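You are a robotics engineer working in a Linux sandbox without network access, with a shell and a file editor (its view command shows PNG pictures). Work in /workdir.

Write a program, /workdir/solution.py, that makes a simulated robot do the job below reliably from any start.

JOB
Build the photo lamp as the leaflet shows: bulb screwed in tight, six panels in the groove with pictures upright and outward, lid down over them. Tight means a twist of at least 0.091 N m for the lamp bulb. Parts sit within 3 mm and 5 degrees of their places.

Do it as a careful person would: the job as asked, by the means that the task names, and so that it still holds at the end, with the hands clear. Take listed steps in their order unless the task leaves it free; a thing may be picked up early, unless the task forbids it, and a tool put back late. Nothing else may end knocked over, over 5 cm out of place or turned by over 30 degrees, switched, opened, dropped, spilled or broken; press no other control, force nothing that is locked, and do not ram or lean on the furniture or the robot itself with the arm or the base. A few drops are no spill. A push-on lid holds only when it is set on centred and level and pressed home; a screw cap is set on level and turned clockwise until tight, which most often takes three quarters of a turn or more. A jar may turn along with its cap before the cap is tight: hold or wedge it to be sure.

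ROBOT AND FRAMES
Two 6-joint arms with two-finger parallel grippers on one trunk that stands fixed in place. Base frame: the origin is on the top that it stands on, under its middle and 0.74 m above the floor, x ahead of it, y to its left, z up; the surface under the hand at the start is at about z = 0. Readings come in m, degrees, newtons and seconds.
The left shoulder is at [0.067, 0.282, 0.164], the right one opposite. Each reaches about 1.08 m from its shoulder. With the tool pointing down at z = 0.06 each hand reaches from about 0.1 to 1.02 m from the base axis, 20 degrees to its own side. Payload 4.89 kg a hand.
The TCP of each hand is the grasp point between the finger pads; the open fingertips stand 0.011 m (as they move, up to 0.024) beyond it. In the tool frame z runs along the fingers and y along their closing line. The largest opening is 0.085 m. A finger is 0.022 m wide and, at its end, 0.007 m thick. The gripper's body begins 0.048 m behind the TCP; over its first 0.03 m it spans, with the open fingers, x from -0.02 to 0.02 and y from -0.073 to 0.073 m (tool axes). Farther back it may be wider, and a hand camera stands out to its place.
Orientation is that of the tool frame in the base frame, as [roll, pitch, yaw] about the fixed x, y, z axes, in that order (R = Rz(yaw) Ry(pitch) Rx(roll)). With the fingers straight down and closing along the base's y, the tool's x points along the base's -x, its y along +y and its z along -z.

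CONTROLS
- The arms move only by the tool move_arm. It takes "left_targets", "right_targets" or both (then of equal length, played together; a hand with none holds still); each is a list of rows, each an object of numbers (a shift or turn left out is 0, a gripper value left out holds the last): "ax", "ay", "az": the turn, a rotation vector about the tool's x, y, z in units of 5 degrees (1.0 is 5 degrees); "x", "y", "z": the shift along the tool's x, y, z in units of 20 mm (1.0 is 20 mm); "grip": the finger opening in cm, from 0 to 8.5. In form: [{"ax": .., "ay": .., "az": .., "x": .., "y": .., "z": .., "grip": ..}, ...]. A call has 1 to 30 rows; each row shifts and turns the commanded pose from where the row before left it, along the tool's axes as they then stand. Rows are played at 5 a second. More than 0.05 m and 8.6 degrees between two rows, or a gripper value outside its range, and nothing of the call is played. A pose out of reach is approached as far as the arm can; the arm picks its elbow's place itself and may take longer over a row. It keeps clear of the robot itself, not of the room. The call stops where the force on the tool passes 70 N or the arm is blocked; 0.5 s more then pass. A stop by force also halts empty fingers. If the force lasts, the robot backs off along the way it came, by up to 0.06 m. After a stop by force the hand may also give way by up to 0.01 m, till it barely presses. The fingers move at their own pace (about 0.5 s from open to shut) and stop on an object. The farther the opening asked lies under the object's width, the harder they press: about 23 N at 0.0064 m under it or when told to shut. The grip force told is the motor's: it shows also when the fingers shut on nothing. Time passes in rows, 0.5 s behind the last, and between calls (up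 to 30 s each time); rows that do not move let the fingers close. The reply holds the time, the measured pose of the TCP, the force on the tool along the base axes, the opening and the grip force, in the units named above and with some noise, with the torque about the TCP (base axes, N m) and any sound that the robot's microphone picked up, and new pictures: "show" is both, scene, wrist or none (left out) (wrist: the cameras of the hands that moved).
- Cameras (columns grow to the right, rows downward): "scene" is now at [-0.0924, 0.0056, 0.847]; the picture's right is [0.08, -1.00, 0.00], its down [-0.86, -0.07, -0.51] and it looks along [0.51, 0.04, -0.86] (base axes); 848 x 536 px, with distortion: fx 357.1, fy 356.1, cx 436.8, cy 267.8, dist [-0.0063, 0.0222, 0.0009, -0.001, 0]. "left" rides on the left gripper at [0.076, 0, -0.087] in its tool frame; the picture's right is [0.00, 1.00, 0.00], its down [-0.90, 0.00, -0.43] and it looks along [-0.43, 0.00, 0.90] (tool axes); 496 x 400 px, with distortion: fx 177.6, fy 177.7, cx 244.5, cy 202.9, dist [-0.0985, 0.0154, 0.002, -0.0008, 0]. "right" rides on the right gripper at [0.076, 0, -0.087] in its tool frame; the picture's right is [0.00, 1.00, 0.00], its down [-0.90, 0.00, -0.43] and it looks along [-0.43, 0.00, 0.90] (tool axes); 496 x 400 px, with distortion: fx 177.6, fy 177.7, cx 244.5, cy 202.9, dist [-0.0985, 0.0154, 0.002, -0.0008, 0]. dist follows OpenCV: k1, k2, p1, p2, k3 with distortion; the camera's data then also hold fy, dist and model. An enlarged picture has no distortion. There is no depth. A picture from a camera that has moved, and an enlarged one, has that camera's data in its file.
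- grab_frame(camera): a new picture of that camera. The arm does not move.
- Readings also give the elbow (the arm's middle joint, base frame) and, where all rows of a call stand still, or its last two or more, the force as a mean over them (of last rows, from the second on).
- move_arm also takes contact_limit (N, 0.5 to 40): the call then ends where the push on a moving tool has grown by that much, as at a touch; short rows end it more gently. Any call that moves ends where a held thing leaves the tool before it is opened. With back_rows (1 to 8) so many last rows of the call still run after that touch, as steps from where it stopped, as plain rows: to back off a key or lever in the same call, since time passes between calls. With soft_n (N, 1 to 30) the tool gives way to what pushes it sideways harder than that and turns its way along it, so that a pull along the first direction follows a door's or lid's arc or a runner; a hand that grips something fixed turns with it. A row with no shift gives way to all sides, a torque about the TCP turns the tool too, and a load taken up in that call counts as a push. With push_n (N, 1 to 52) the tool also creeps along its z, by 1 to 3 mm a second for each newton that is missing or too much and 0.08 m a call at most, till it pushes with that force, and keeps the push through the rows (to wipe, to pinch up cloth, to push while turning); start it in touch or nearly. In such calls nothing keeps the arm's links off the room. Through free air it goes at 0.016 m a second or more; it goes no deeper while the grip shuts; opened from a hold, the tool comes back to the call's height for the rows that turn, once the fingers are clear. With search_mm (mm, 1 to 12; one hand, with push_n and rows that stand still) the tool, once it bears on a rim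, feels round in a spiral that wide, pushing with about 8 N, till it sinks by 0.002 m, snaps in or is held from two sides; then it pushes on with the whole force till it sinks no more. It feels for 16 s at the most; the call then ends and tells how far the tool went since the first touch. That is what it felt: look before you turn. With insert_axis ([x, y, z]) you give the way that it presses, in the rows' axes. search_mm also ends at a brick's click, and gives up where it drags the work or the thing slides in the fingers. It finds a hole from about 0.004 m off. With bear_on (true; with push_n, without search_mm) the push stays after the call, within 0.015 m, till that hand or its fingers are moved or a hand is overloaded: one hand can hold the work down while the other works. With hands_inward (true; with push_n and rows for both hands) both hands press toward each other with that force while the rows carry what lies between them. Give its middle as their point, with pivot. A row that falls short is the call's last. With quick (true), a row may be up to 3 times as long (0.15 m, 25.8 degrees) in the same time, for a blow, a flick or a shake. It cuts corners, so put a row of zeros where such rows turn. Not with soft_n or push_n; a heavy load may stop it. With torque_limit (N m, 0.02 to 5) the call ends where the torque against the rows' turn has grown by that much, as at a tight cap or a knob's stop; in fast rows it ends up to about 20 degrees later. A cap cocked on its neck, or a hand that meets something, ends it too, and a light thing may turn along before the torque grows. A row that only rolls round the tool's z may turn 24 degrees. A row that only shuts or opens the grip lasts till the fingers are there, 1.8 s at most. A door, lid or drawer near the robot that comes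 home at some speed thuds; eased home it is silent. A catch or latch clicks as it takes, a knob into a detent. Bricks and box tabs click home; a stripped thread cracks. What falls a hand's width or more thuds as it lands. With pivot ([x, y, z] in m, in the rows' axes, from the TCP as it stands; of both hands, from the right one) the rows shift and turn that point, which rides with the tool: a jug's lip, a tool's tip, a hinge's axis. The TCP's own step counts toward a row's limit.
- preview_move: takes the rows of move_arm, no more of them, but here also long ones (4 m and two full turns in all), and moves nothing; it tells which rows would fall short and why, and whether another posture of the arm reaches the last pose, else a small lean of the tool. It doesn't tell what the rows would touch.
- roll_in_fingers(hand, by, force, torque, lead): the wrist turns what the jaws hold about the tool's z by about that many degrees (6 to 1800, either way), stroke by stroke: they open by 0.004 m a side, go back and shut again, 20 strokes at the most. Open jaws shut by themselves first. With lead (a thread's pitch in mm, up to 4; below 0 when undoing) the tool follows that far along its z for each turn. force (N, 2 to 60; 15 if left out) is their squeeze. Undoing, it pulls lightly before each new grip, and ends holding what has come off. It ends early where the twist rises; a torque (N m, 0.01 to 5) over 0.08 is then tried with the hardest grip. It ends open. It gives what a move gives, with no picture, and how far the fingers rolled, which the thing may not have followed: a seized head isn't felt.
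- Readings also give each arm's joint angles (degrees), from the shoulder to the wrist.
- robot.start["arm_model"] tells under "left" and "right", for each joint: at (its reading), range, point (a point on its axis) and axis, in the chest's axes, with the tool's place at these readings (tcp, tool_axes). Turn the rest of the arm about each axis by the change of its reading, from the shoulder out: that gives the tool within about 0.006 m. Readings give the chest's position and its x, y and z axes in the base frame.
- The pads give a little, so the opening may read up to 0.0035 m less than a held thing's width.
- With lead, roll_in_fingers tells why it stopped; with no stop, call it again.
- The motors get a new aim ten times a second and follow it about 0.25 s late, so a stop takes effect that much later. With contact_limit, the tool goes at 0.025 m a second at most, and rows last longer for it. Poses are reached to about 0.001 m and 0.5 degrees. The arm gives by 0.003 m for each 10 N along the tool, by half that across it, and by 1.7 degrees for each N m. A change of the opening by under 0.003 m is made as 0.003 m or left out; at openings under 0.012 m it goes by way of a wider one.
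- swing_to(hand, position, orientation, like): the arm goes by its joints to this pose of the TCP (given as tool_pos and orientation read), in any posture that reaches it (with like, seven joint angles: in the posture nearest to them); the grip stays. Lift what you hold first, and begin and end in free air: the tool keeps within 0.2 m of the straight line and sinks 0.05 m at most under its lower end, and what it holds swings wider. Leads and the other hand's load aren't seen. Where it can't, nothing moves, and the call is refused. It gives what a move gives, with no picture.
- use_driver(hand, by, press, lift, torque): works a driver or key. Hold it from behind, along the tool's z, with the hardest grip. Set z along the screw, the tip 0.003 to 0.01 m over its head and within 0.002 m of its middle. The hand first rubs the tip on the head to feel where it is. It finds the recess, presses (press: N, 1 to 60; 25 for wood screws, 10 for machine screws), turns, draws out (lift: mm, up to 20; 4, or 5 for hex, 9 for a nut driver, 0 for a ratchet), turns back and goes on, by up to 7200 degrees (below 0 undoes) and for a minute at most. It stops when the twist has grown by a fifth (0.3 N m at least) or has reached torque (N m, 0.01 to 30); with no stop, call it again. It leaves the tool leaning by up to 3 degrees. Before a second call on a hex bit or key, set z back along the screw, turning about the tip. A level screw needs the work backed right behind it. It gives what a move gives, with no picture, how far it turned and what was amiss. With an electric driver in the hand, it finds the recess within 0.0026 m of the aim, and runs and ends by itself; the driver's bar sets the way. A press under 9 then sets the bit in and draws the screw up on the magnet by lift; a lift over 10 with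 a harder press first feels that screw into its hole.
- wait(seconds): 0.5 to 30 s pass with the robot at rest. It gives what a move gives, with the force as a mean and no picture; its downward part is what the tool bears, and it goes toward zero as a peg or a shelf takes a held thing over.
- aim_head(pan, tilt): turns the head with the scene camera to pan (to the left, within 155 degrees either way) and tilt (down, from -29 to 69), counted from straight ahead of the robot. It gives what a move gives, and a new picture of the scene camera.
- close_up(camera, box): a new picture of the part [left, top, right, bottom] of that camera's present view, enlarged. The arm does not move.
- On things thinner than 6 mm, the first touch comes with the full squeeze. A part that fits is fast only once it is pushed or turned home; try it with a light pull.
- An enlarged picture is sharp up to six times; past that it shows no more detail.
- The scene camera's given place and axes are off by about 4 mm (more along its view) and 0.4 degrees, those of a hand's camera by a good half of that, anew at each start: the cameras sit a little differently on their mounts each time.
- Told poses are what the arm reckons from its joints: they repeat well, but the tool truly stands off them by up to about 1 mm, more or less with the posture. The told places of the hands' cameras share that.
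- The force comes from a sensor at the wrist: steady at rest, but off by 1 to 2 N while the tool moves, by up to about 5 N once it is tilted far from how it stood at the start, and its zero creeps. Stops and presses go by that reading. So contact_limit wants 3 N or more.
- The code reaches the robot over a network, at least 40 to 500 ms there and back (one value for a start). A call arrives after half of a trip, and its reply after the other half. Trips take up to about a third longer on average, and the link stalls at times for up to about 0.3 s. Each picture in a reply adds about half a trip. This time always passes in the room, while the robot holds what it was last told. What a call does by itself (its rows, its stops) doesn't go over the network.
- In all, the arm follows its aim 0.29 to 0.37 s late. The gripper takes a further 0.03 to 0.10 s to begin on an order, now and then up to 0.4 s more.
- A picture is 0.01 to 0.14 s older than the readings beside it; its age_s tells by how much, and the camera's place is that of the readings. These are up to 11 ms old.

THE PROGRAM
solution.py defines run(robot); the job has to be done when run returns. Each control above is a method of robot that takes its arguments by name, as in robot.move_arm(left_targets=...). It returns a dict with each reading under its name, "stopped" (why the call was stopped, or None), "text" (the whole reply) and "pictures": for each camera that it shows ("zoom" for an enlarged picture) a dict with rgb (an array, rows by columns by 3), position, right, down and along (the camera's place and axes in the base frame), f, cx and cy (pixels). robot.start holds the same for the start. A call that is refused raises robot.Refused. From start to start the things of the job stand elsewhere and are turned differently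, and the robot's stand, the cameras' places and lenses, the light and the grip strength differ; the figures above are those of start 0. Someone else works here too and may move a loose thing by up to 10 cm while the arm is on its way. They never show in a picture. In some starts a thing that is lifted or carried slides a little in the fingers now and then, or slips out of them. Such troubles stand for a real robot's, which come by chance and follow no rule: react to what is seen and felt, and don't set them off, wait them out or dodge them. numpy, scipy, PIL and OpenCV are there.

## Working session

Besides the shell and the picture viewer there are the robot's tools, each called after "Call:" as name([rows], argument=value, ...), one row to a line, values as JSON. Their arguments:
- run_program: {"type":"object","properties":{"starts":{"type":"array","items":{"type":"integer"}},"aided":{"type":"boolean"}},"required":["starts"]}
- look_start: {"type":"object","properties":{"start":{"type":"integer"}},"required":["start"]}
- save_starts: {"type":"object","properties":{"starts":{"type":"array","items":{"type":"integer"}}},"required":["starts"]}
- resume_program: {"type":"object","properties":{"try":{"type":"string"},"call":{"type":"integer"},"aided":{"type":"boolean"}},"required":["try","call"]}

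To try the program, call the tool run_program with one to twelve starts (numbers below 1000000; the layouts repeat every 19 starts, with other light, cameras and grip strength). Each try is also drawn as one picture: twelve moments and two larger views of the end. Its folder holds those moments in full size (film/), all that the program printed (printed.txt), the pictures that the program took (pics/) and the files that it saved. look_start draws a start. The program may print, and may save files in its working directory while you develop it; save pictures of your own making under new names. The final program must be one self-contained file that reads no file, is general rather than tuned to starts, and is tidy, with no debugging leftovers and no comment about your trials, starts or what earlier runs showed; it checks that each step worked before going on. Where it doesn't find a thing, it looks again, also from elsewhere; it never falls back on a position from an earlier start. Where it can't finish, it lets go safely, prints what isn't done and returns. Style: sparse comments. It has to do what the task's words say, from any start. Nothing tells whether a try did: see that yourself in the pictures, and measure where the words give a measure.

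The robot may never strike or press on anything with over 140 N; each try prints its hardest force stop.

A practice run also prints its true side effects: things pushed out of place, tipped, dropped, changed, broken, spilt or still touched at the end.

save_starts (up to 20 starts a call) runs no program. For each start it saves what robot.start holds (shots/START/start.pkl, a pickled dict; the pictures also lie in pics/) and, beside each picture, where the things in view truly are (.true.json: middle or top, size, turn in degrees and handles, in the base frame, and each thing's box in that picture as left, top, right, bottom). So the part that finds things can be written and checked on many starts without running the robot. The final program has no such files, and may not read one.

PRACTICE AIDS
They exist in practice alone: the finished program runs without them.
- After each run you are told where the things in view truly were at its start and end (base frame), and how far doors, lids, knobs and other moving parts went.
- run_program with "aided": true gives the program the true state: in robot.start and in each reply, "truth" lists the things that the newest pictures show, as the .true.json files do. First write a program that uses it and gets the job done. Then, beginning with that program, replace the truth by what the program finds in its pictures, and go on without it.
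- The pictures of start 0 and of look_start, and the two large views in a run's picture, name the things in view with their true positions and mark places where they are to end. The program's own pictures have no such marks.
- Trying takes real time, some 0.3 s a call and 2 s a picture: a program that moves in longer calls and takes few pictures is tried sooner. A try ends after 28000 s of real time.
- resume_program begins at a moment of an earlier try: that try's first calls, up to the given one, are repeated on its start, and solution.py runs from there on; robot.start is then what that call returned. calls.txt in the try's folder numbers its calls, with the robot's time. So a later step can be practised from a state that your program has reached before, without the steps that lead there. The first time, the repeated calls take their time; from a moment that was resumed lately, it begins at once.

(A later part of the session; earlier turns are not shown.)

View /workdir/all.png

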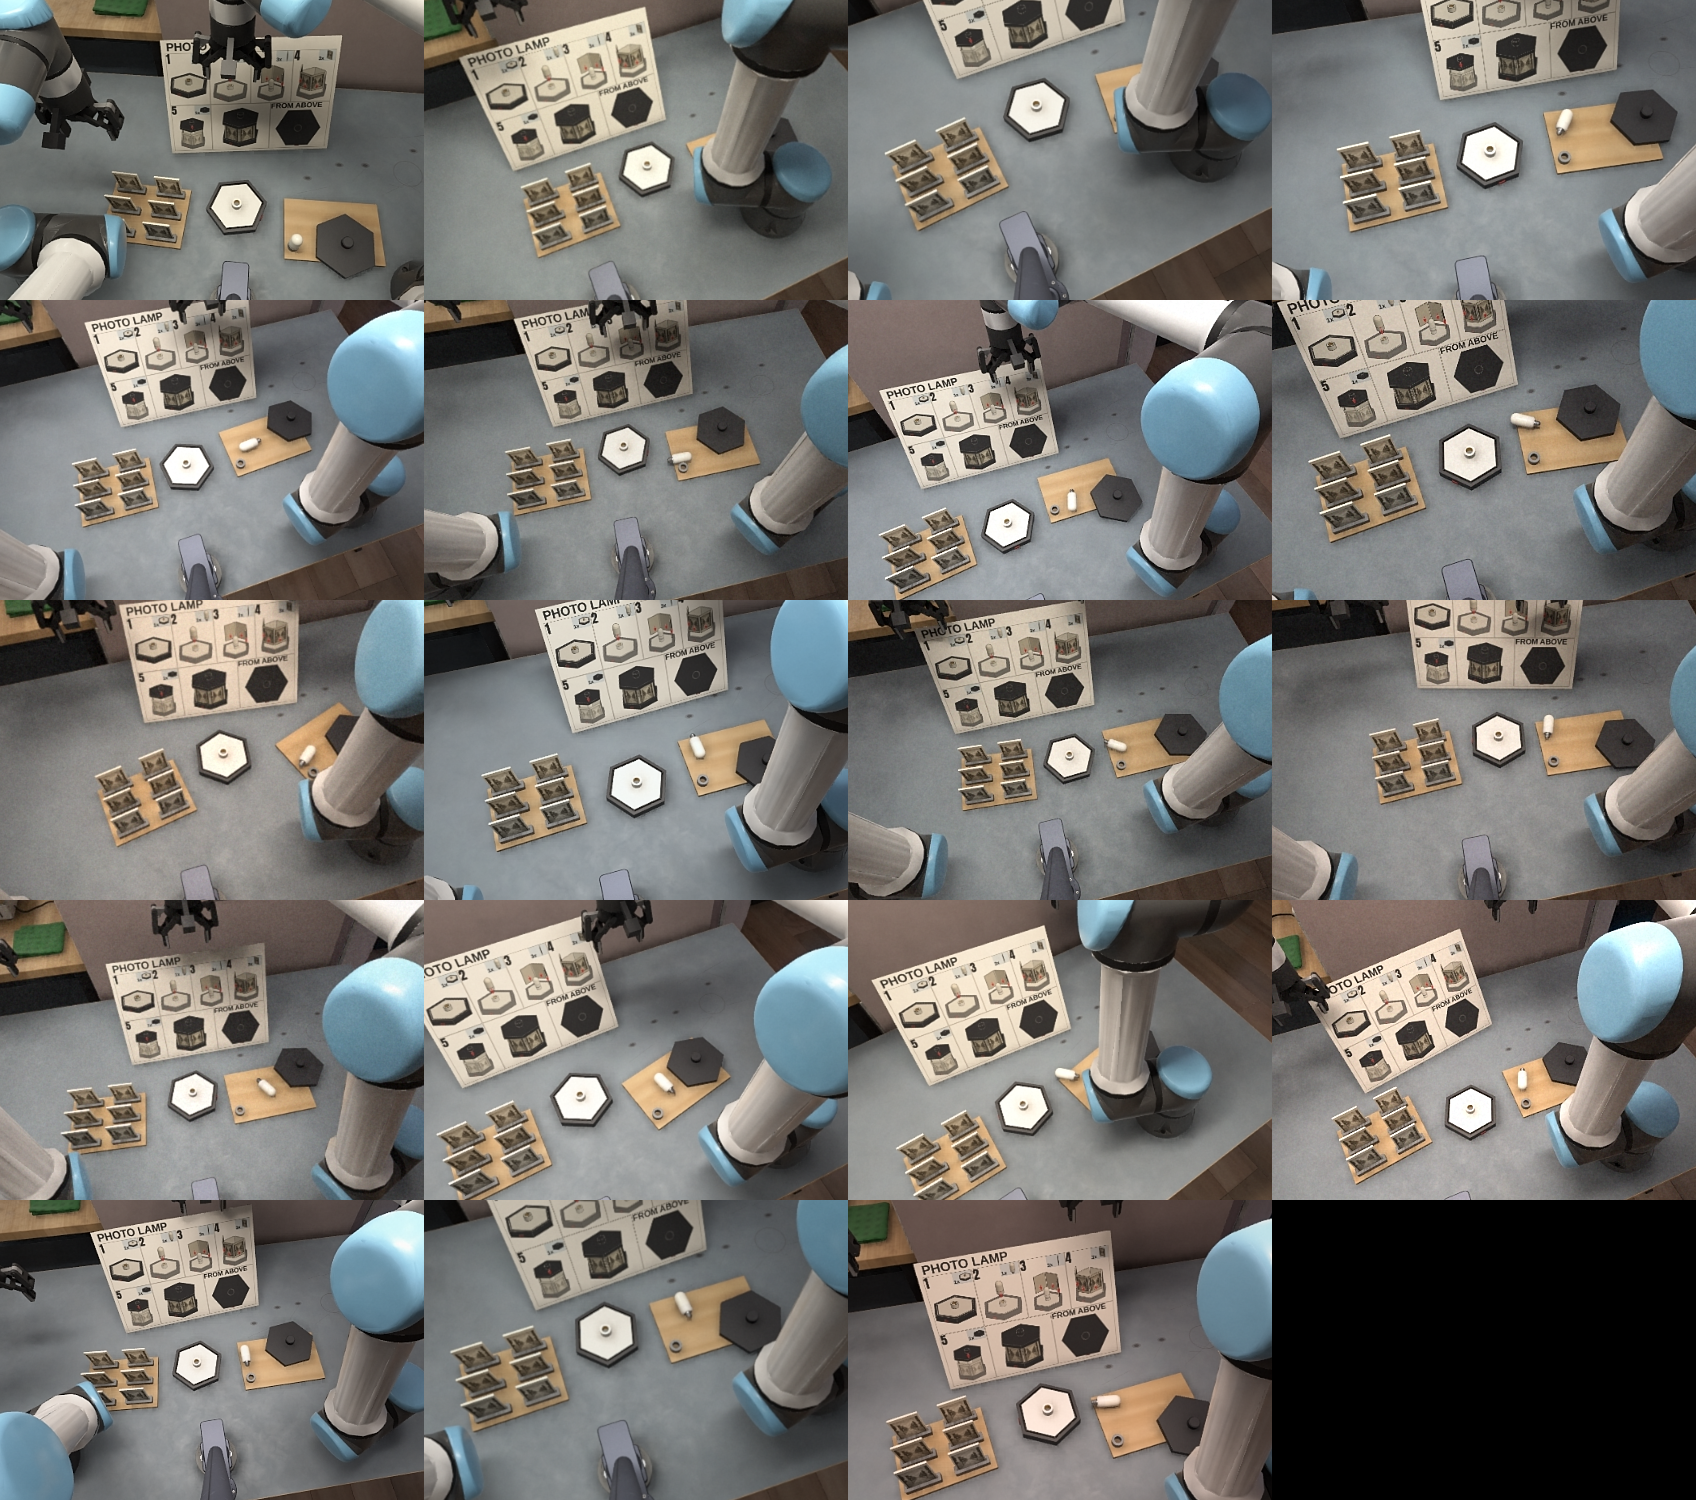

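```bash
cd /workdir; cat > common.py <<'EOF'
import numpy as np, cv2
from scipy.spatial.transform import Rotation as Rot

def rot_of(rpy):
    return Rot.from_euler('xyz', rpy, degrees=True).as_matrix()
def rz(a): return Rot.from_euler('z', a, degrees=True).as_matrix()
def ry(a): return Rot.from_euler('y', a, degrees=True).as_matrix()
def rx(a): return Rot.from_euler('x', a, degrees=True).as_matrix()
DOWN=np.diag([-1.,1.,-1.])
class Bot:
    def __init__(s, robot):
        s.r=robot; s.last=robot.start
    def pose(s,h):
        return np.array(s.last[h+'_tool_pos']), rot_of(s.last[h+'_orientation'])
    def rows(s,p0,R0,p1,R1,step=0.04,turn=8):
        rv=Rot.from_matrix(R0.T@R1).as_rotvec(degrees=True)
        n=max(1,int(np.ceil(np.linalg.norm(p1-p0)/step)),int(np.ceil(np.linalg.norm(rv)/turn)))
        out=[];R=R0
        for i in range(n):
            d=R.T@(p1-p0)/n/0.02; a=rv/n/5
            out.append(dict(x=d[0],y=d[1],z=d[2],ax=a[0],ay=a[1],az=a[2]))
            R=R@Rot.from_rotvec(rv/n,degrees=True).as_matrix()
        return [{k:float(v) for k,v in r.items()} for r in out]
    def go(s,h,p,R=None,grip=None,step=0.04,turn=8,**kw):
        p0,R0=s.pose(h)
        rows=s.rows(p0,R0,np.array(p,float),R0 if R is None else R,step,turn)
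        if grip is not None: rows[0]['grip']=grip
        for i in range(0,len(rows),30):
            s.last=s.r.move_arm(**{h+'_targets':rows[i:i+30]},**kw)
        print(h,'->',np.round(p,4),s.last[h+'_tool_pos'],s.last[h+'_orientation'],s.last[h+'_wrist_force'],s.last['stopped'],s.last[h+'_joint angles'])
        return s.last
EOF
cat common.py > solution.py; cat >> solution.py <<'EOF'
def run(robot):
    b=Bot(robot)
    print(robot.start['truth'])
    b.go('right',[0.35,-0.3,0.35])
    b.go('left',[0.35,0.4,0.35])
    r=robot.aim_head(pan=0,tilt=55); print(r['text'])
    p=r['pictures']['scene']
    def px(P):
        d=np.array(P)-p['position']; z=d@p['along']
        return p['cx']+p['f']*(d@p['right'])/z, p['cy']+p['f']*(d@p['down'])/z
    for P,w in [([0.489,0,0.133],110),([0.5,0.1,0.18],50),([0.52,-0.1,0.18],50),([0.45,0.1,0.07],50),([0.47,-0.05,0.07],50),([0.193,0.226,0.04],55),([0.227,0.008,0.02],40),([0.17,-0.2,0.02],60)]:
        u,v=px(P)
        r=robot.close_up(camera='scene',box=[int(u-w),int(v-w*0.75),int(u+w),int(v+w*0.75)])
        z=r['pictures']['zoom']; print({k:(v if k!='rgb' else v.shape) for k,v in z.items()})
    print(r['text'])
    b.go('left',[0.25,0.2,0.2])
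    r=robot.grab_frame(camera='left')
    r=robot.close_up(camera='left',box=[150,40,350,200]);z=r['pictures']['zoom']; print({k:(v if k!='rgb' else v.shape) for k,v in z.items()})
    b.go('left',[0.28,0.02,0.12])
    r=robot.grab_frame(camera='left')
    r=robot.close_up(camera='left',box=[150,80,350,240])
    r=robot.close_up(camera='left',box=[0,0,496,400]);z=r['pictures']['zoom']; print({k:(v if k!='rgb' else v.shape) for k,v in z.items()})
    b.go('left',[0.25,0.3,0.3])
    b.go('right',[0.22,-0.18,0.16])
    r=robot.grab_frame(camera='right')
    r=robot.close_up(camera='right',box=[100,40,350,240])
EOF
```

```text
(no output)
```

Call:
run_program(starts=[0], aided=true)

```text
start 0: the program ran to its end; ended at 16 s after 22 calls; force stops 0; side effects: none; picture: runs/002_start0/film.png
truly, at the start (base frame, m): photo lamp base middle [0.227, 0.008, 0.02], turned -19.0 degrees; photo panel middle [0.142, 0.278, 0.054], turned -92.0 degrees; photo panel middle [0.194, 0.276, 0.054], turned -92.0 degrees; photo panel middle [0.252, 0.274, 0.054], turned -92.0 degrees; photo panel middle [0.138, 0.178, 0.054], turned -92.0 degrees; photo panel middle [0.19, 0.176, 0.054], turned -92.0 degrees; photo panel middle [0.248, 0.174, 0.054], turned -92.0 degrees; photo lamp lid middle [0.153, -0.249, 0.026], turned -4.0 degrees; lamp bulb middle [0.142, -0.13, 0.043], turned -89.0 degrees; photo lamp leaflet middle [0.489, -0.004, 0.133], turned -83.0 degrees; panel board middle [0.193, 0.226, 0.012], turned -92.0 degrees; lid board middle [0.188, -0.224, 0.012], turned -89.0 degrees
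truly, at the end (base frame, m): photo lamp base middle [0.227, 0.008, 0.02], turned -19.0 degrees; photo panel middle [0.144, 0.279, 0.054], turned -93.0 degrees; photo panel middle [0.196, 0.277, 0.054], turned -93.0 degrees; photo panel middle [0.253, 0.274, 0.054], turned -93.0 degrees; photo panel middle [0.139, 0.179, 0.054], turned -93.0 degrees; photo panel middle [0.191, 0.177, 0.054], turned -92.0 degrees; photo panel middle [0.249, 0.175, 0.054], turned -93.0 degrees; photo lamp lid middle [0.153, -0.249, 0.026], turned -4.0 degrees; lamp bulb middle [0.142, -0.13, 0.043], turned -89.0 degrees; lid board middle [0.188, -0.224, 0.012], turned -89.0 degrees; panel board middle [0.194, 0.227, 0.012], turned -93.0 degrees; photo lamp leaflet middle [0.489, -0.004, 0.133], turned -83.0 degrees
3)}
{'position': array([-0.0872, -0.    ,  0.8526]), 'right': array([-3.e-04, -1.e+00,  0.e+00]), 'down': array([-8.195e-01,  2.000e-04, -5.730e-01]), 'along': array([ 5.730e-01, -2.000e-04, -8.195e-01]), 'f': 2562.8, 'cx': 694.8, 'cy': 250.4, 'age_s': 0.036, 'rgb': (540, 848, 3)}
{'position': array([-0.0872, -0.    ,  0.8526]), 'right': array([-3.e-04, -1.e+00,  0.e+00]), 'down': array([-8.195e-01,  2.000e-04, -5.730e-01]), 'along': array([ 5.730e-01, -2.000e-04, -8.195e-01]), 'f': 2562.8, 'cx': 292.9, 'cy': 293.6, 'age_s': 0.031, 'rgb': (540, 848, 3)}
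{'position': array([-0.0872, -0.    ,  0.8526]), 'right': array([-3.e-04, -1.e+00,  0.e+00]), 'down': array([-8.195e-01,  2.000e-04, -5.730e-01]), 'along': array([ 5.730e-01, -2.000e-04, -8.195e-01]), 'f': 2315.2, 'cx': 1056.8, 'cy': -390.6, 'age_s': 0.024, 'rgb': (540, 848, 3)}
{'position': array([-0.0872, -0.    ,  0.8526]), 'right': array([-3.e-04, -1.e+00,  0.e+00]), 'down': array([-8.195e-01,  3.000e-04, -5.730e-01]), 'along': array([ 5.730e-01, -2.000e-04, -8.195e-01]), 'f': 3203.5, 'cx': 457.5, 'cy': -541.2, 'age_s': 0.038, 'rgb': (540, 848, 3)}
{'position': array([-0.0872, -0.    ,  0.8526]), 'right': array([-3.e-04, -1.e+00,  0.e+00]), 'down': array([-8.195e-01,  3.000e-04, -5.730e-01]), 'along': array([ 5.730e-01, -2.000e-04, -8.195e-01]), 'f': 2137.6, 'cx': -86.8, 'cy': -415.5, 'age_s': 0.025, 'rgb': (540, 848, 3)}
5.99 times; it has an f, cx and cy of its own
left -> [0.25 0.2  0.2 ] [0.2489, 0.2002, 0.199] [-179.7, 0.2, -179.9] [0.6, 0.0, 0.4] None [21.6, -32.4, 0.0, 134.5, 102.3, 89.8, 21.7]
{'position': array([0.1731, 0.2008, 0.2867]), 'right': array([-0.0013,  1.    , -0.0068]), 'down': array([0.9015, 0.0041, 0.4327]), 'along': array([ 0.4328, -0.0057, -0.9015]), 'f': 382.6, 'cx': 232.7, 'cy': 400.4, 'age_s': 0.022, 'rgb': (394, 496, 3)}
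left -> [0.28 0.02 0.12] [0.2798, 0.0192, 0.1203] [-180.0, 0.4, -179.9] [0.7, 0.3, 0.3] None [44.4, 2.2, 0.0, 123.1, 125.6, 90.3, 44.5]
{'position': array([0.2037, 0.0201, 0.2071]), 'right': array([-0.0018,  1.    , -0.0036]), 'down': array([0.9002, 0.0032, 0.4355]), 'along': array([ 0.4355, -0.0024, -0.9002]), 'f': 150.2, 'cx': 242.7, 'cy': 201.9, 'age_s': 0.051, 'rgb': (394, 496, 3)}
left -> [0.25 0.3  0.3 ] [0.2517, 0.3009, 0.2992] [-179.5, 0.6, 180.0] [1.2, -0.3, 0.3] None [-5.3, -46.0, 0.0, 124.1, 78.6, 89.4, -5.2]
right -> [ 0.22 -0.18  0.16] [0.2202, -0.18, 0.16] [-179.8, 0.0, -180.0] [0.0, -0.3, 0.0] None [28.8, -30.2, 0.0, 139.5, 109.2, 90.2, 28.8]
```

```bash
cd /workdir; ls runs/002_start0 runs/002_start0/*/; cat runs/002_start0/calls.txt; cut -c1-400 runs/002_start0/printed.txt | head -40
```

```text
runs/002_start0:
calls.txt
film
film.png
pics
printed.txt
solution.py

runs/002_start0/film/:
00_0s.png
01_0s.png
02_5s.png
03_5s.png
04_5s.png
05_10s.png
06_10s.png
07_16s.png
08_16s.png
09_16s.png
10_16s.png
11_16s.png

runs/002_start0/pics/:
000_left.json
000_left.png
000_right.json
000_right.png
000_scene.json
000_scene.png
003_scene.json
003_scene.png
004_zoom.json
004_zoom.png
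005_zoom.json
005_zoom.png
006_zoom.json
006_zoom.png
007_zoom.json
007_zoom.png
008_zoom.json
008_zoom.png
009_zoom.json
009_zoom.png
010_zoom.json
010_zoom.png
011_zoom.json
011_zoom.png
013_left.json
013_left.png
014_zoom.json
014_zoom.png
017_left.json
017_left.png
018_zoom.json
018_zoom.png
019_zoom.json
019_zoom.png
023_right.json
023_right.png
024_zoom.json
024_zoom.png
1 2.5 s move_arm
2 3.8 s move_arm
3 4.9 s aim_head
4 5.1 s close_up
5 5.3 s close_up
6 5.5 s close_up
7 5.6 s close_up
8 6.0 s close_up
9 6.1 s close_up
10 6.3 s close_up
11 6.5 s close_up
12 8.4 s move_arm
13 8.6 s grab_frame
14 8.7 s close_up
15 10.5 s move_arm
16 10.6 s grab_frame
17 10.7 s close_up
18 10.9 s close_up
19 13.5 s move_arm
20 15.6 s move_arm
21 15.7 s grab_frame
22 15.8 s close_up
[{'name': 'photo lamp base', 'centre': [0.227, 0.008, 0.02], 'size': [0.15, 0.13, 0.04], 'yaw': -19.0, 'tilt': 0, 'foot_top_z': [0.0, 0.04]}, {'name': 'photo panel', 'centre': [0.142, 0.278, 0.054], 'size': [0.059, 0.004, 0.09], 'yaw': -92.0, 'tilt': 3, 'foot_top_z': [0.009, 0.099]}, {'name': 'photo panel', 'centre': [0.194, 0.276, 0.054], 'size': [0.059, 0.004, 0.09], 'yaw': -92.0, 'tilt': 0, 'fo
right -> [ 0.35 -0.3   0.35] [0.3496, -0.2995, 0.349] [179.7, 0.1, -180.0] [-0.4, 0.9, -0.3] None [-2.9, -28.9, 0.0, 110.8, 82.0, 89.7, -3.0]
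left -> [0.35 0.4  0.35] [0.2876, 0.3324, 0.3036] [-179.7, 0.3, -179.9] [0.7, 0.1, -0.2] stopped in row 4 (left hand): the arm was blocked (upper arm on something outside); the commanded pose is now the measured one [-12.7, -42.1, 0.0, 122.4, 80.6, 89.6, -12.7]
time: 4.9
left_tool_pos: [0.2873, 0.3321, 0.3033]
left_orientation: [-179.7, 0.3, -179.9]
left_wrist_force: [0.6, 0.2, -0.2]
left_ft_torque: [-0.05, 0.09, -0.02]
left_grip_width: 0.0853
left_gripper_force: 0.0
left_joint angles: [-12.6, -42.1, 0.0, 122.5, 80.6, 89.7, -12.5]
left_elbow: [-0.216, 0.351, 0.479]
right_tool_pos: [0.3498, -0.2994, 0.3493]
right_orientation: [180.0, 0.0, 180.0]
right_wrist_force: [0.1, 0.7, -0.2]
right_ft_torque: [-0.11, 0.03, 0.01]
right_grip_width: 0.0853
right_gripper_force: 0.1
right_joint angles: [-2.7, -28.7, 0.0, 110.7, 82.0, 90.0, -2.7]
right_elbow: [-0.1441, -0.4031, 0.537]
the left upper arm leant on something, up to 8 N
chest position: [-0.0001, 0.0, 0.1641]
chest axes: [[1.0, 0.0, 0.0], [0.0, 1.0, 0.0], [0.0, 0.0, 1.0]]
head pan, tilt: [0.0, 55.0]
stops so far: 1
{'position': array([-0.0872, -0.    ,  0.8526]), 'right': array([-3.e-04, -1.e+00,  0.e+00]), 'down': array([-8.195e-01,  2.000e-04, -5.730e-01]), 'along': array([ 5.730e-01, -2.000e-04, -8.195e-01]), 'f': 1163.2, 'cx': 426.0, 'cy': 346.2, 'age_s': 0.025, 'rgb': (540, 848, 3)}
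{'position': array([-0.0872, -0.    ,  0.8526]), 'right': array([-3.e-04, -1.e+00,  0.e+00]), 'down': array([-8.195e-01,  3.000e-04, -5.730e-01]), 'along': array([ 5.730e-01, -2.000e-04, -8.195e-01]), 'f': 2560.1, 'cx': 716.2, 'cy': 552.2, 'age_s': 0.029, 'rgb': (540, 848, 3)}
{'position': array([-0.0872, -0.    ,  0.8526]), 'right': array([-3.e-04, -1.e+00,  0.e+00]), 'down': array([-8.195e-01,  2.000e-04, -5.730e-01]), 'along': array([ 5.730e-01, -2.000e-04, -8.195e-01]), 'f': 2557.3, 'cx': 142.6, 'cy': 595.4, 'age_s': 0.043, 'rgb': (540, 848, 3)}
{'position': array([-0.0872, -0.    ,  0.8526]), 'right': array([-3.e-04, -1.e+00,  0.e+00]), 'down': array([-8.195e-01,  2.000e-04, -5.730e-01]), 'along': array([ 5.730e-01, -2.000e-04, -8.195e-01]), 'f': 2562.8, 'cx': 694.8, 'cy': 250.4, 'age_s': 0.036, 'rgb': (540, 848, 3)}
{'position': array([-0.0872, -0.    ,  0.8526]), 'right': array([-3.e-04, -1.e+00,  0.e+00]), 'down': array([-8.195e-01,  2.000e-04, -5.730e-01]), 'along': array([ 5.730e-01, -2.000e-04, -8.195e-01]), 'f': 2562.8, 'cx': 292.9, 'cy': 293.6, 'age_s': 0.031, 'rgb': (540, 848, 3)}
{'position': array([-0.0872, -0.    ,  0.8526]), 'right': array([-3.e-04, -1.e+00,  0.e+00]), 'down': array([-8.195e-01,  2.000e-04, -5.730e-01]), 'along': array([ 5.730e-01, -2.000e-04, -8.195e-01]), 'f': 2315.2, 'cx': 1056.8, 'cy': -390.6, 'age_s': 0.024, 'rgb': (540, 848, 3)}
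{'position': array([-0.0872, -0.    ,  0.8526]), 'right': array([-3.e-04, -1.e+00,  0.e+00]), 'down': array([-8.195e-01,  3.000e-04, -5.730e-01]), 'along': array([ 5.730e-01, -2.000e-04, -8.195e-01]), 'f': 3203.5, 'cx': 457.5, 'cy': -541.2, 'age_s': 0.038, 'rgb': (540, 848, 3)}
{'position': array([-0.0872, -0.    ,  0.8526]), 'right': array([-3.e-04, -1.e+00,  0.e+00]), 'down': array([-8.195e-01,  3.000e-04, -5.730e-01]), 'along': array([ 5.730e-01, -2.000e-04, -8.195e-01]), 'f': 2137.6, 'cx': -86.8, 'cy': -415.5, 'age_s': 0.025, 'rgb': (540, 848, 3)}
5.99 times; it has an f, cx and cy of its own
left -> [0.25 0.2  0.2 ] [0.2489, 0.2002, 0.199] [-179.7, 0.2, -179.9] [0.6, 0.0, 0.4] None [21.6, -32.4, 0.0, 134.5, 102.3, 89.8, 21.7]
{'position': array([0.1731, 0.2008, 0.2867]), 'right': array([-0.0013,  1.    , -0.0068]), 'down': array([0.9015, 0.0041, 0.4327]), 'along': array([ 0.4328, -0.0057, -0.9015]), 'f': 382.6, 'cx': 232.7, 'cy': 400.4, 'age_s': 0.022, 'rgb': (394, 496, 3)}
left -> [0.28 0.02 0.12] [0.2798, 0.0192, 0.1203] [-180.0, 0.4, -179.9] [0.7, 0.3, 0.3] None [44.4, 2.2, 0.0, 123.1, 125.6, 90.3, 44.5]
{'position': array([0.2037, 0.0201, 0.2071]), 'right': array([-0.0018,  1.    , -0.0036]), 'down': array([0.9002, 0.0032, 0.4355]), 'along': array([ 0.4355, -0.0024, -0.9002]), 'f': 150.2, 'cx': 242.7, 'cy': 201.9, 'age_s': 0.051, 'rgb': (394, 496, 3)}
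left -> [0.25 0.3  0.3 ] [0.2517, 0.3009, 0.2992] [-179.5, 0.6, 180.0] [1.2, -0.3, 0.3] None [-5.3, -46.0, 0.0, 124.1, 78.6, 89.4, -5.2]
right -> [ 0.22 -0.18  0.16] [0.2202, -0.18, 0.16] [-179.8, 0.0, -180.0] [0.0, -0.3, 0.0] None [28.8, -30.2, 0.0, 139.5, 109.2, 90.2, 28.8]
```

View /workdir/runs/002_start0/film.png

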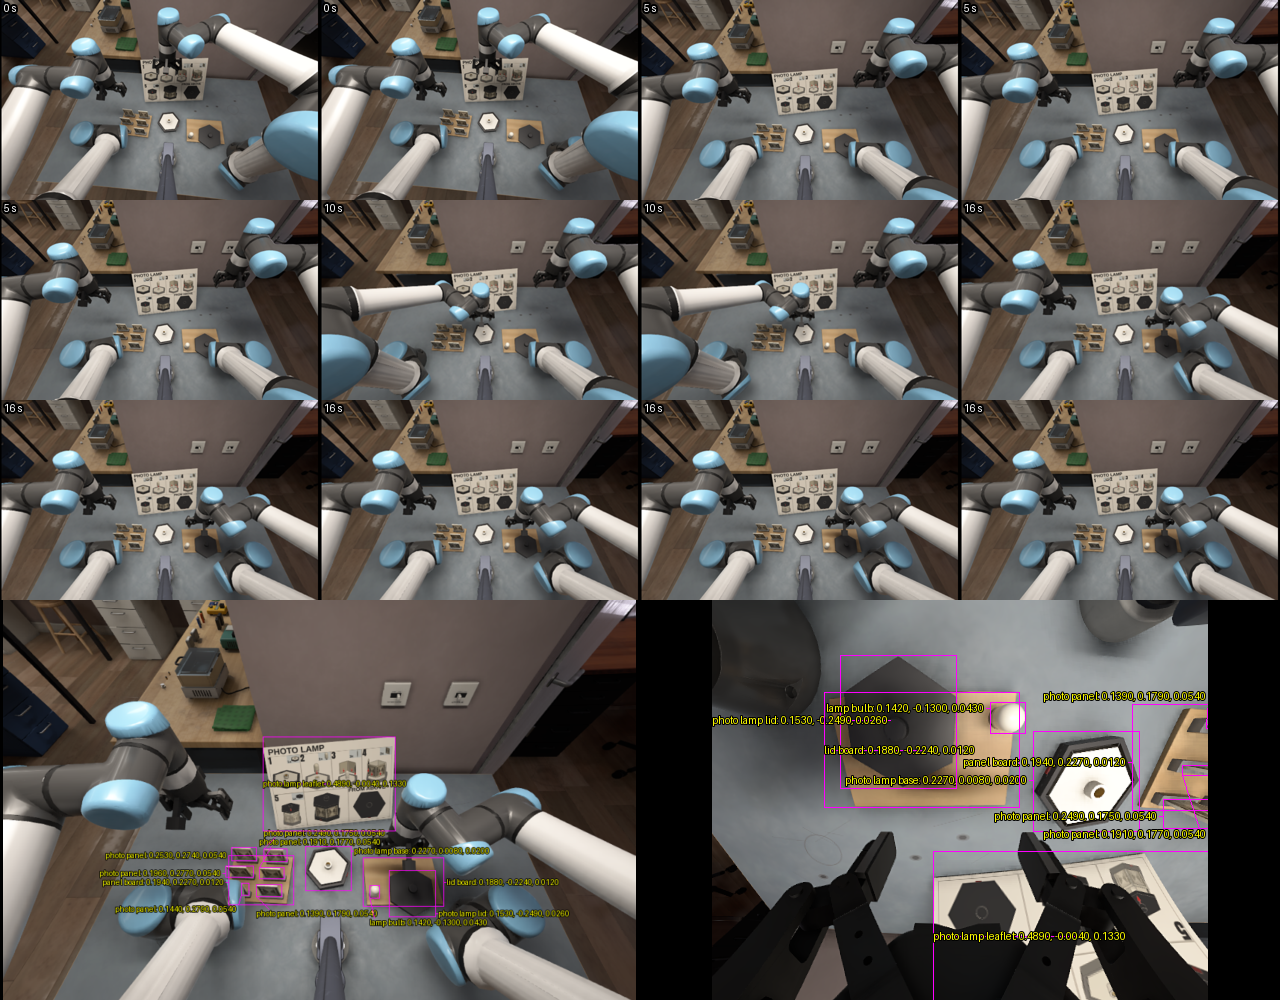

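View /workdir/runs/002_start0/pics/004_zoom.png

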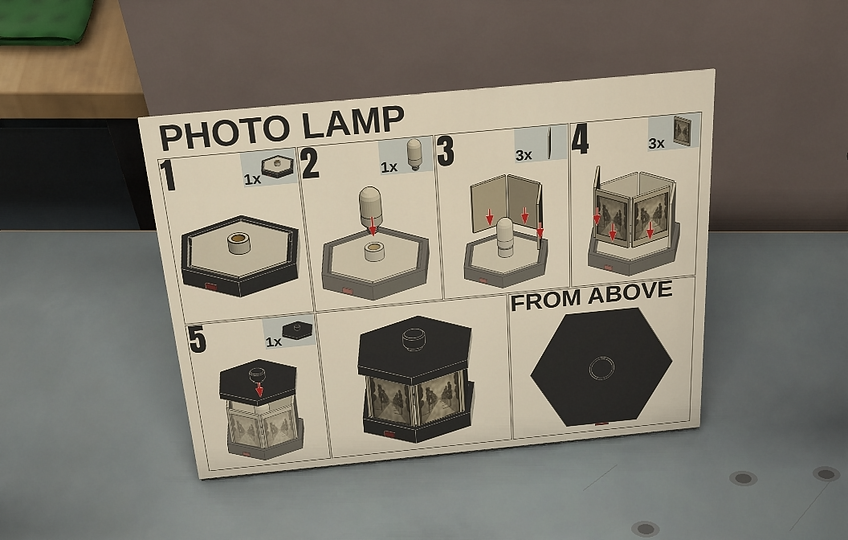

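```bash
cd /workdir; cat > mont.py <<'EOF'
import sys
from PIL import Image
out=sys.argv[1]; cols=int(sys.argv[2]); ims=[Image.open(f).convert('RGB') for f in sys.argv[3:]]
w=max(i.width for i in ims); h=max(i.height for i in ims)
W=Image.new('RGB',(w*cols,h*((len(ims)+cols-1)//cols)))
for k,i in enumerate(ims): W.paste(i,((k%cols)*w,(k//cols)*h))
W.save(out)
EOF
cd runs/002_start0/pics; python3 /workdir/mont.py /workdir/m1.png 2 005_zoom.png 006_zoom.png 007_zoom.png 008_zoom.png;  python3 /workdir/mont.py /workdir/m2.png 2 009_zoom.png 010_zoom.png 011_zoom.png; python3 /workdir/mont.py /workdir/m3.png 3 013_left.png 014_zoom.png 017_left.png 018_zoom.png 023_right.png 024_zoom.png
```

```text
(no output)
```

View /workdir/m1.png

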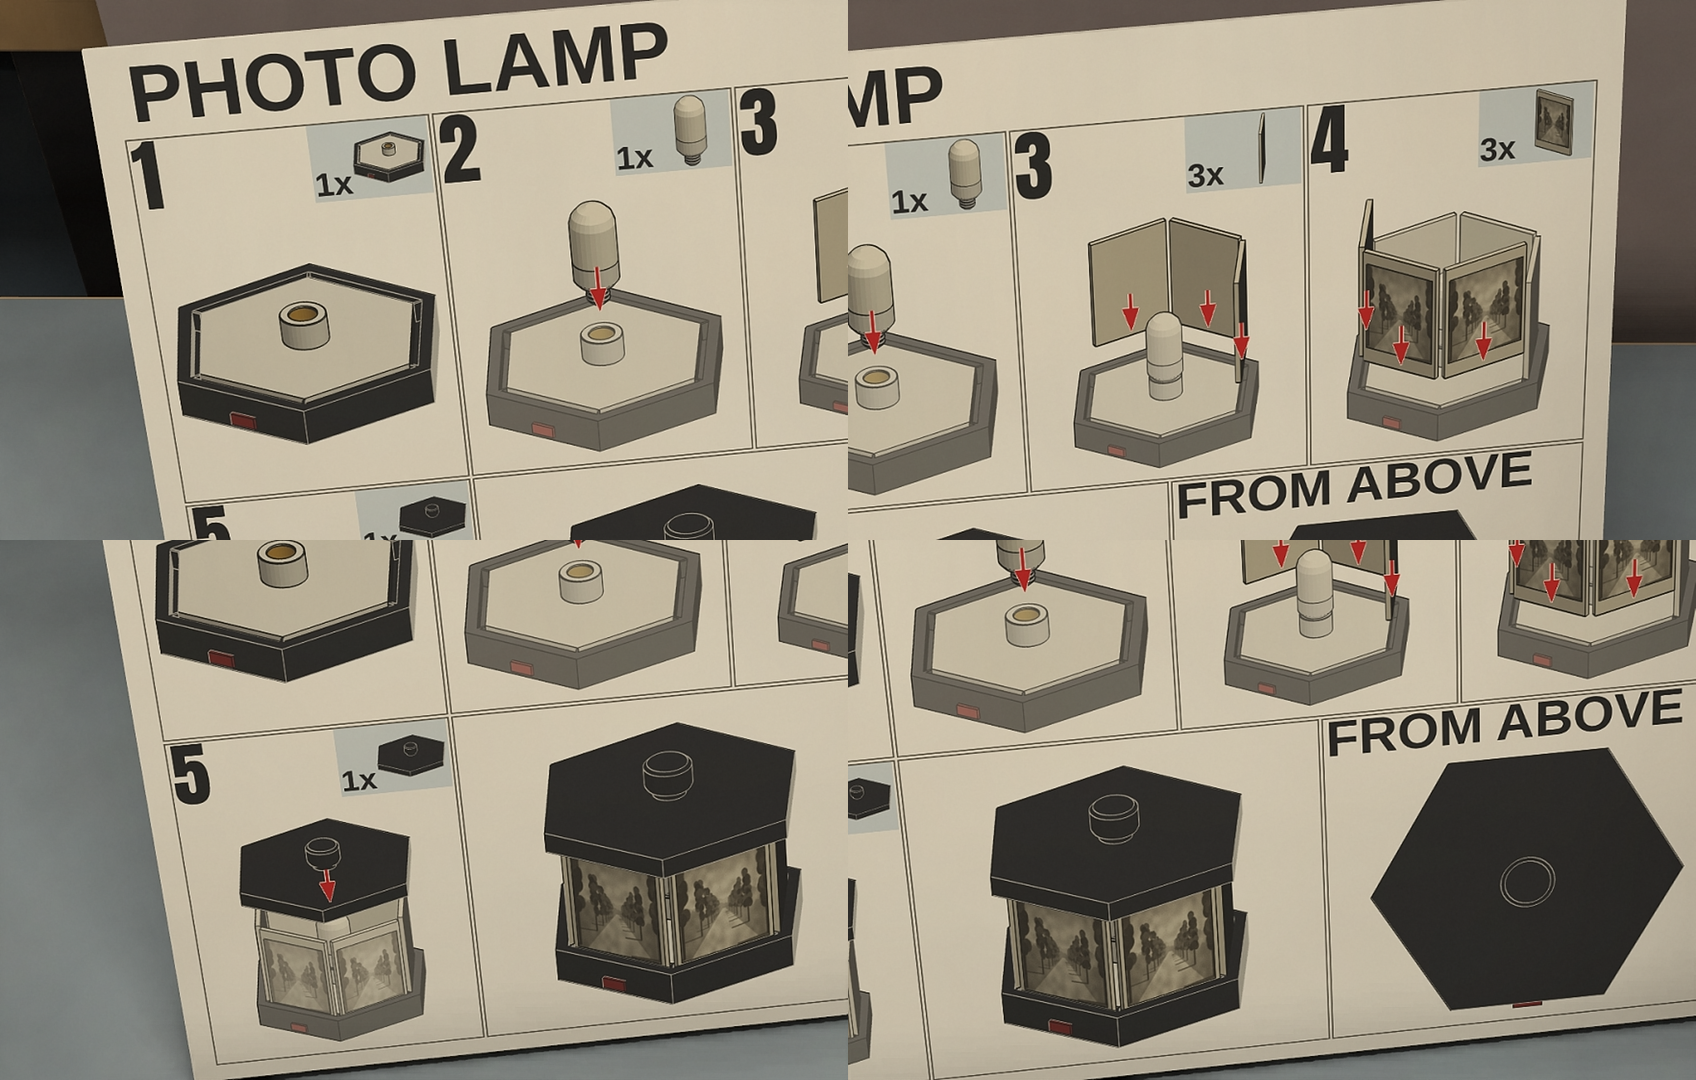

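View /workdir/m2.png

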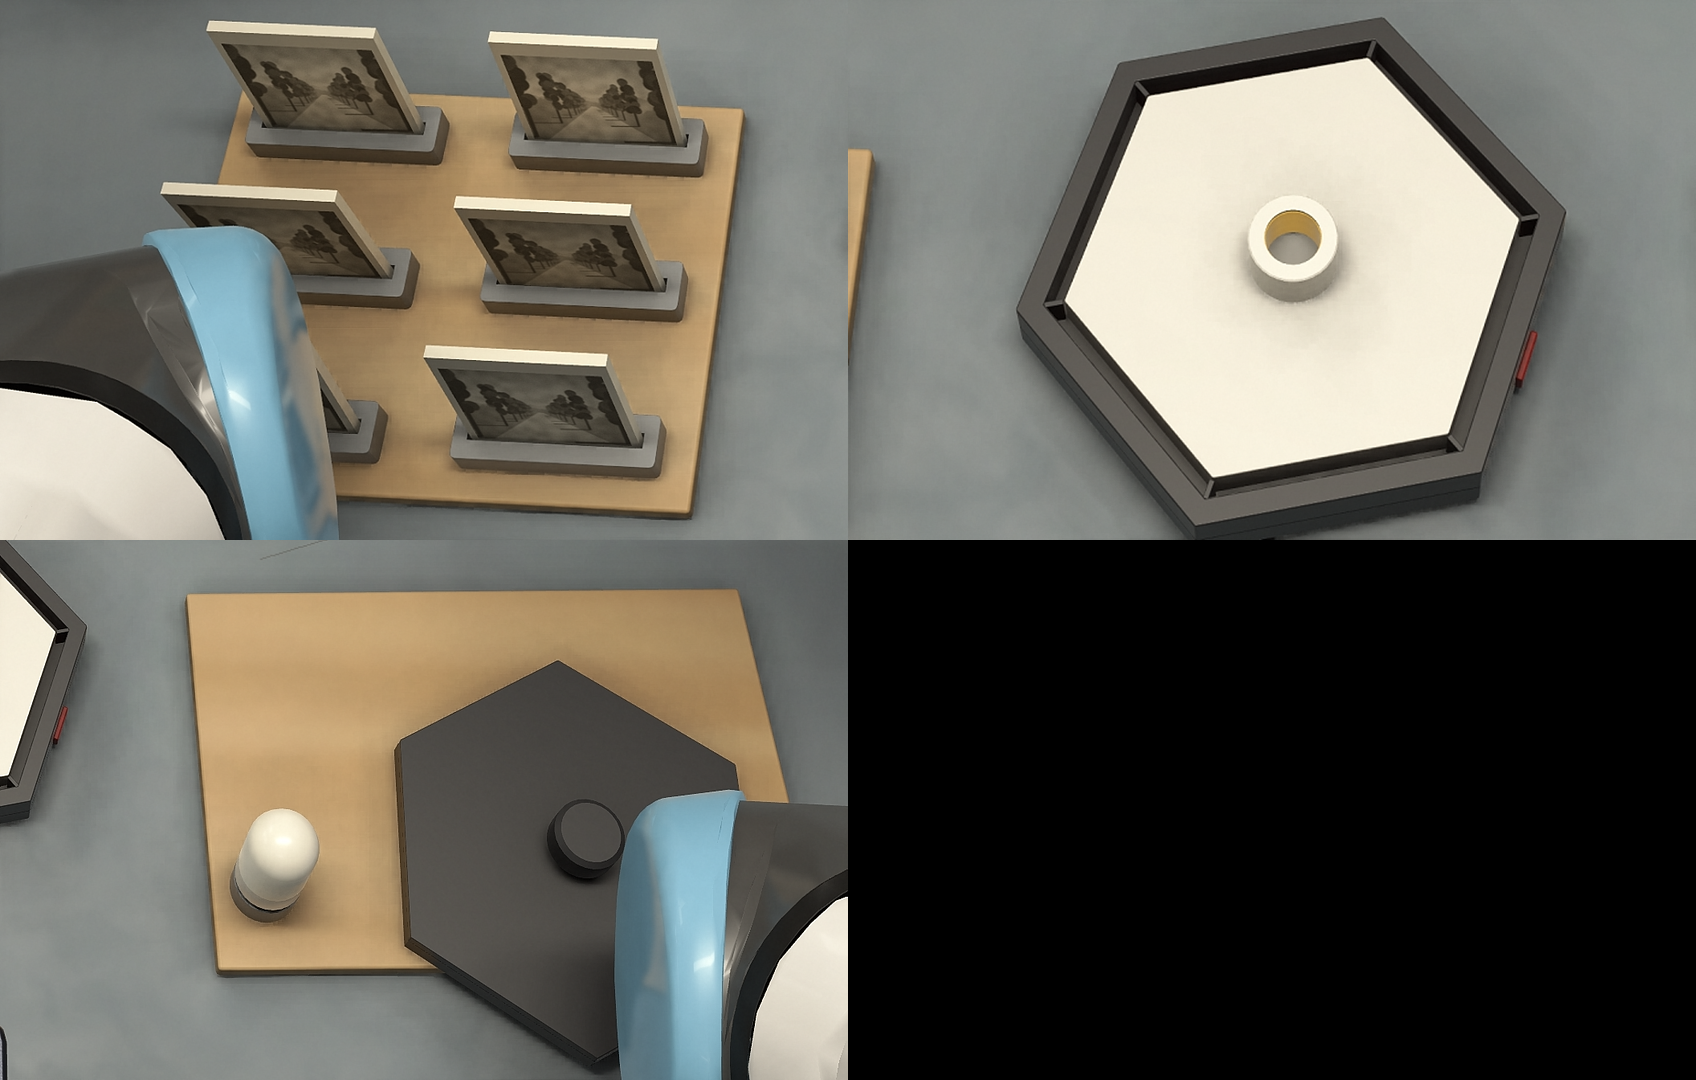

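View /workdir/m3.png

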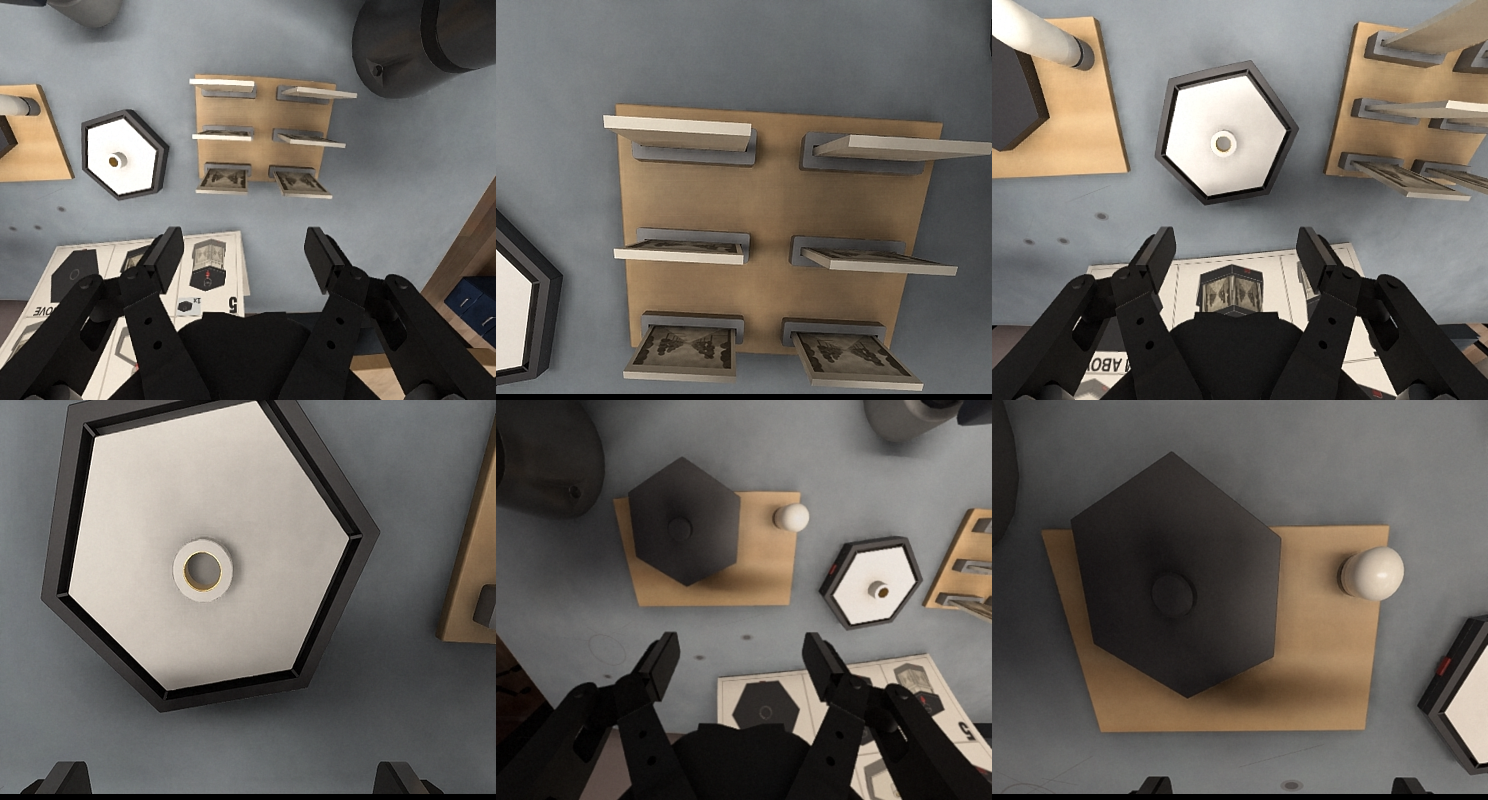

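```bash
cd /workdir
cat > common.py <<'EOF'
import numpy as np, cv2, pickle
from scipy.spatial.transform import Rotation as Rot

def rot_of(rpy):
    return Rot.from_euler('xyz', rpy, degrees=True).as_matrix()
def rz(a): return Rot.from_euler('z', a, degrees=True).as_matrix()
def ry(a): return Rot.from_euler('y', a, degrees=True).as_matrix()
def rx(a): return Rot.from_euler('x', a, degrees=True).as_matrix()
DOWN=np.diag([-1.,1.,-1.])
def down(yaw): return rz(yaw)@DOWN
def project(c,P):
    d=np.atleast_2d(P)-c['position']; z=d@c['along']
    x,y=(d@c['right'])/z,(d@c['down'])/z
    if c.get('dist') is not None:
        k1,k2,p1,p2,k3=c['dist']; r=x*x+y*y; g=1+k1*r+k2*r*r+k3*r**3
        x,y=x*g+2*p1*x*y+p2*(r+2*x*x), y*g+p1*(r+2*y*y)+2*p2*x*y
    return np.c_[c['cx']+c['f']*x, c['cy']+c.get('fy',c['f'])*y]
class Bot:
    def __init__(s, robot):
        s.r=robot; s.last=robot.start; s.cmd={h:s.pose(h) for h in ('left','right')}; s.log=[]
        s.cam0={h:robot.start['pictures'].get(h) for h in ('left','right')}
    def pose(s,h):
        return np.array(s.last[h+'_tool_pos']), rot_of(s.last[h+'_orientation'])
    def sync(s,h): s.cmd[h]=s.pose(h)
    def rows(s,p0,R0,p1,R1,step=0.04,turn=8):
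        rv=Rot.from_matrix(R0.T@R1).as_rotvec(degrees=True)
        n=max(1,int(np.ceil(np.linalg.norm(p1-p0)/step)),int(np.ceil(np.linalg.norm(rv)/turn)))
        out=[];R=R0
        for i in range(n):
            d=R.T@(p1-p0)/n/0.02; a=rv/n/5
            out.append(dict(x=d[0],y=d[1],z=d[2],ax=a[0],ay=a[1],az=a[2]))
            R=R@Rot.from_rotvec(rv/n,degrees=True).as_matrix()
        return [{k:float(v) for k,v in r.items()} for r in out]
    def show(s,h,tag=''):
        L=s.last; p,R=s.pose(h); pc,Rc=s.cmd[h]
        print(tag,h,'t',L['time'],L[h+'_tool_pos'],'err',np.round((p-pc)*1000,1),np.round(Rot.from_matrix(R@Rc.T).as_rotvec(degrees=True),2),'F',L[h+'_wrist_force'],'T',L[h+'_ft_torque'],'w',L[h+'_grip_width'],L[h+'_gripper_force'],L['stopped'] or '')
        extra=[l for l in L['text'].split('\n') if not l.startswith(('left_','right_','time','chest','head pan','stops so','truth'))]
        if extra: print('    ',extra)
    def go(s,h,p,R=None,grip=None,step=0.04,turn=8,still=0,**kw):
        p0,R0=s.cmd[h]; R=R0 if R is None else R; p=np.array(p,float)
        rows=s.rows(p0,R0,p,R,step,turn)+[{'x':0.}]*still
        if grip is not None: rows[0]['grip']=grip
        s.cmd[h]=(p,R)
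        for i in range(0,len(rows),30):
            s.last=s.r.move_arm(**{h+'_targets':rows[i:i+30]},**kw)
            if s.last['stopped']: break
        s.show(h,'go')
        if s.last['stopped'] or 'push_n' in kw: s.sync(h)
        return s.last
    def grip(s,h,w):
        s.last=s.r.move_arm(**{h+'_targets':[{'grip':w}]}); s.show(h,'grip')
    def wait(s,h,t=0.5):
        s.last=s.r.wait(seconds=t); s.show(h,'wait')
    def zoom(s,h,P,rad,tag=''):
        if h=='scene': c=s.r.start['pictures']['scene']
        else:
            p,R=s.pose(h); c=dict(position=p+R@[0.076,0,-0.087],right=R@[0,1,0],down=R@[-0.902,0,-0.431],along=R@[-0.431,0,0.902],f=177.6,cx=244.5,cy=202.9,dist=[-0.0985,0.0154,0.002,-0.0008,0])
        uv=project(c,np.array(P)+rad*np.array([c['right'],-c['right'],c['down'],-c['down']]))
        W,H=(848,536) if h=='scene' else (496,400)
        box=[int(max(0,uv[:,0].min())),int(max(0,uv[:,1].min())),int(min(W,uv[:,0].max())),int(min(H,uv[:,1].max()))]
        r=s.r.close_up(camera=h,box=box)
        s.log.append(dict(tag=tag,h=h,pic=r['pictures']['zoom'],pose=s.pose(h) if h!='scene' else None,q=s.last.get(h+'_joint angles'),box=box,keys=list(r.keys()),truth=r.get('truth')))
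        return r
    def save(s): pickle.dump(s.log,open('log.pkl','wb'))
def thing(robot,name):
    return [t for t in robot.start['truth'] if t['name']==name]
EOF
cat common.py > solution.py; cat >> solution.py <<'EOF'
def run(robot):
    b=Bot(robot)
    B=np.array(thing(robot,'photo lamp base')[0]['centre'])
    h='right'
    b.go(h,[0.3,0.0,0.3]); b.wait(h); b.wait(h,1)
    for yaw,dx,dy,z in [(0,0.06,0,0.16),(0,0.0,0,0.12),(0,0.1,0.03,0.13),(60,0.05,0,0.13),(120,0.0,0,0.13),(-0,0.05,-0.06,0.13),(-60,0.02,0,0.13),(-120,0.04,0,0.13),(-120,0.0,0,0.2)]:
        b.go(h,B*[1,1,0]+rz(yaw)@[dx,dy,z],down(yaw)); b.wait(h); b.wait(h,0.5)
        print(b.last[h+'_joint angles'])
        b.zoom(h,B,0.085,'base')
    b.go(h,[0.27,-0.05,0.2],down(0))
    for p in [(0.2,-0.13,0.12),(0.24,-0.1,0.1)]:
        b.go(h,p); b.wait(h); b.zoom(h,[0.142,-0.13,0.04],0.04,'bulb')
    b.go(h,[0.3,-0.2,0.12]); b.wait(h); b.zoom(h,[0.153,-0.249,0.026],0.085,'lid')
    b.go(h,[0.22,-0.2,0.12]); b.wait(h); b.zoom(h,[0.153,-0.249,0.026],0.085,'lid')
    print(b.log[-1]['keys'])
    b.save()
EOF
```

```text
(no output)
```

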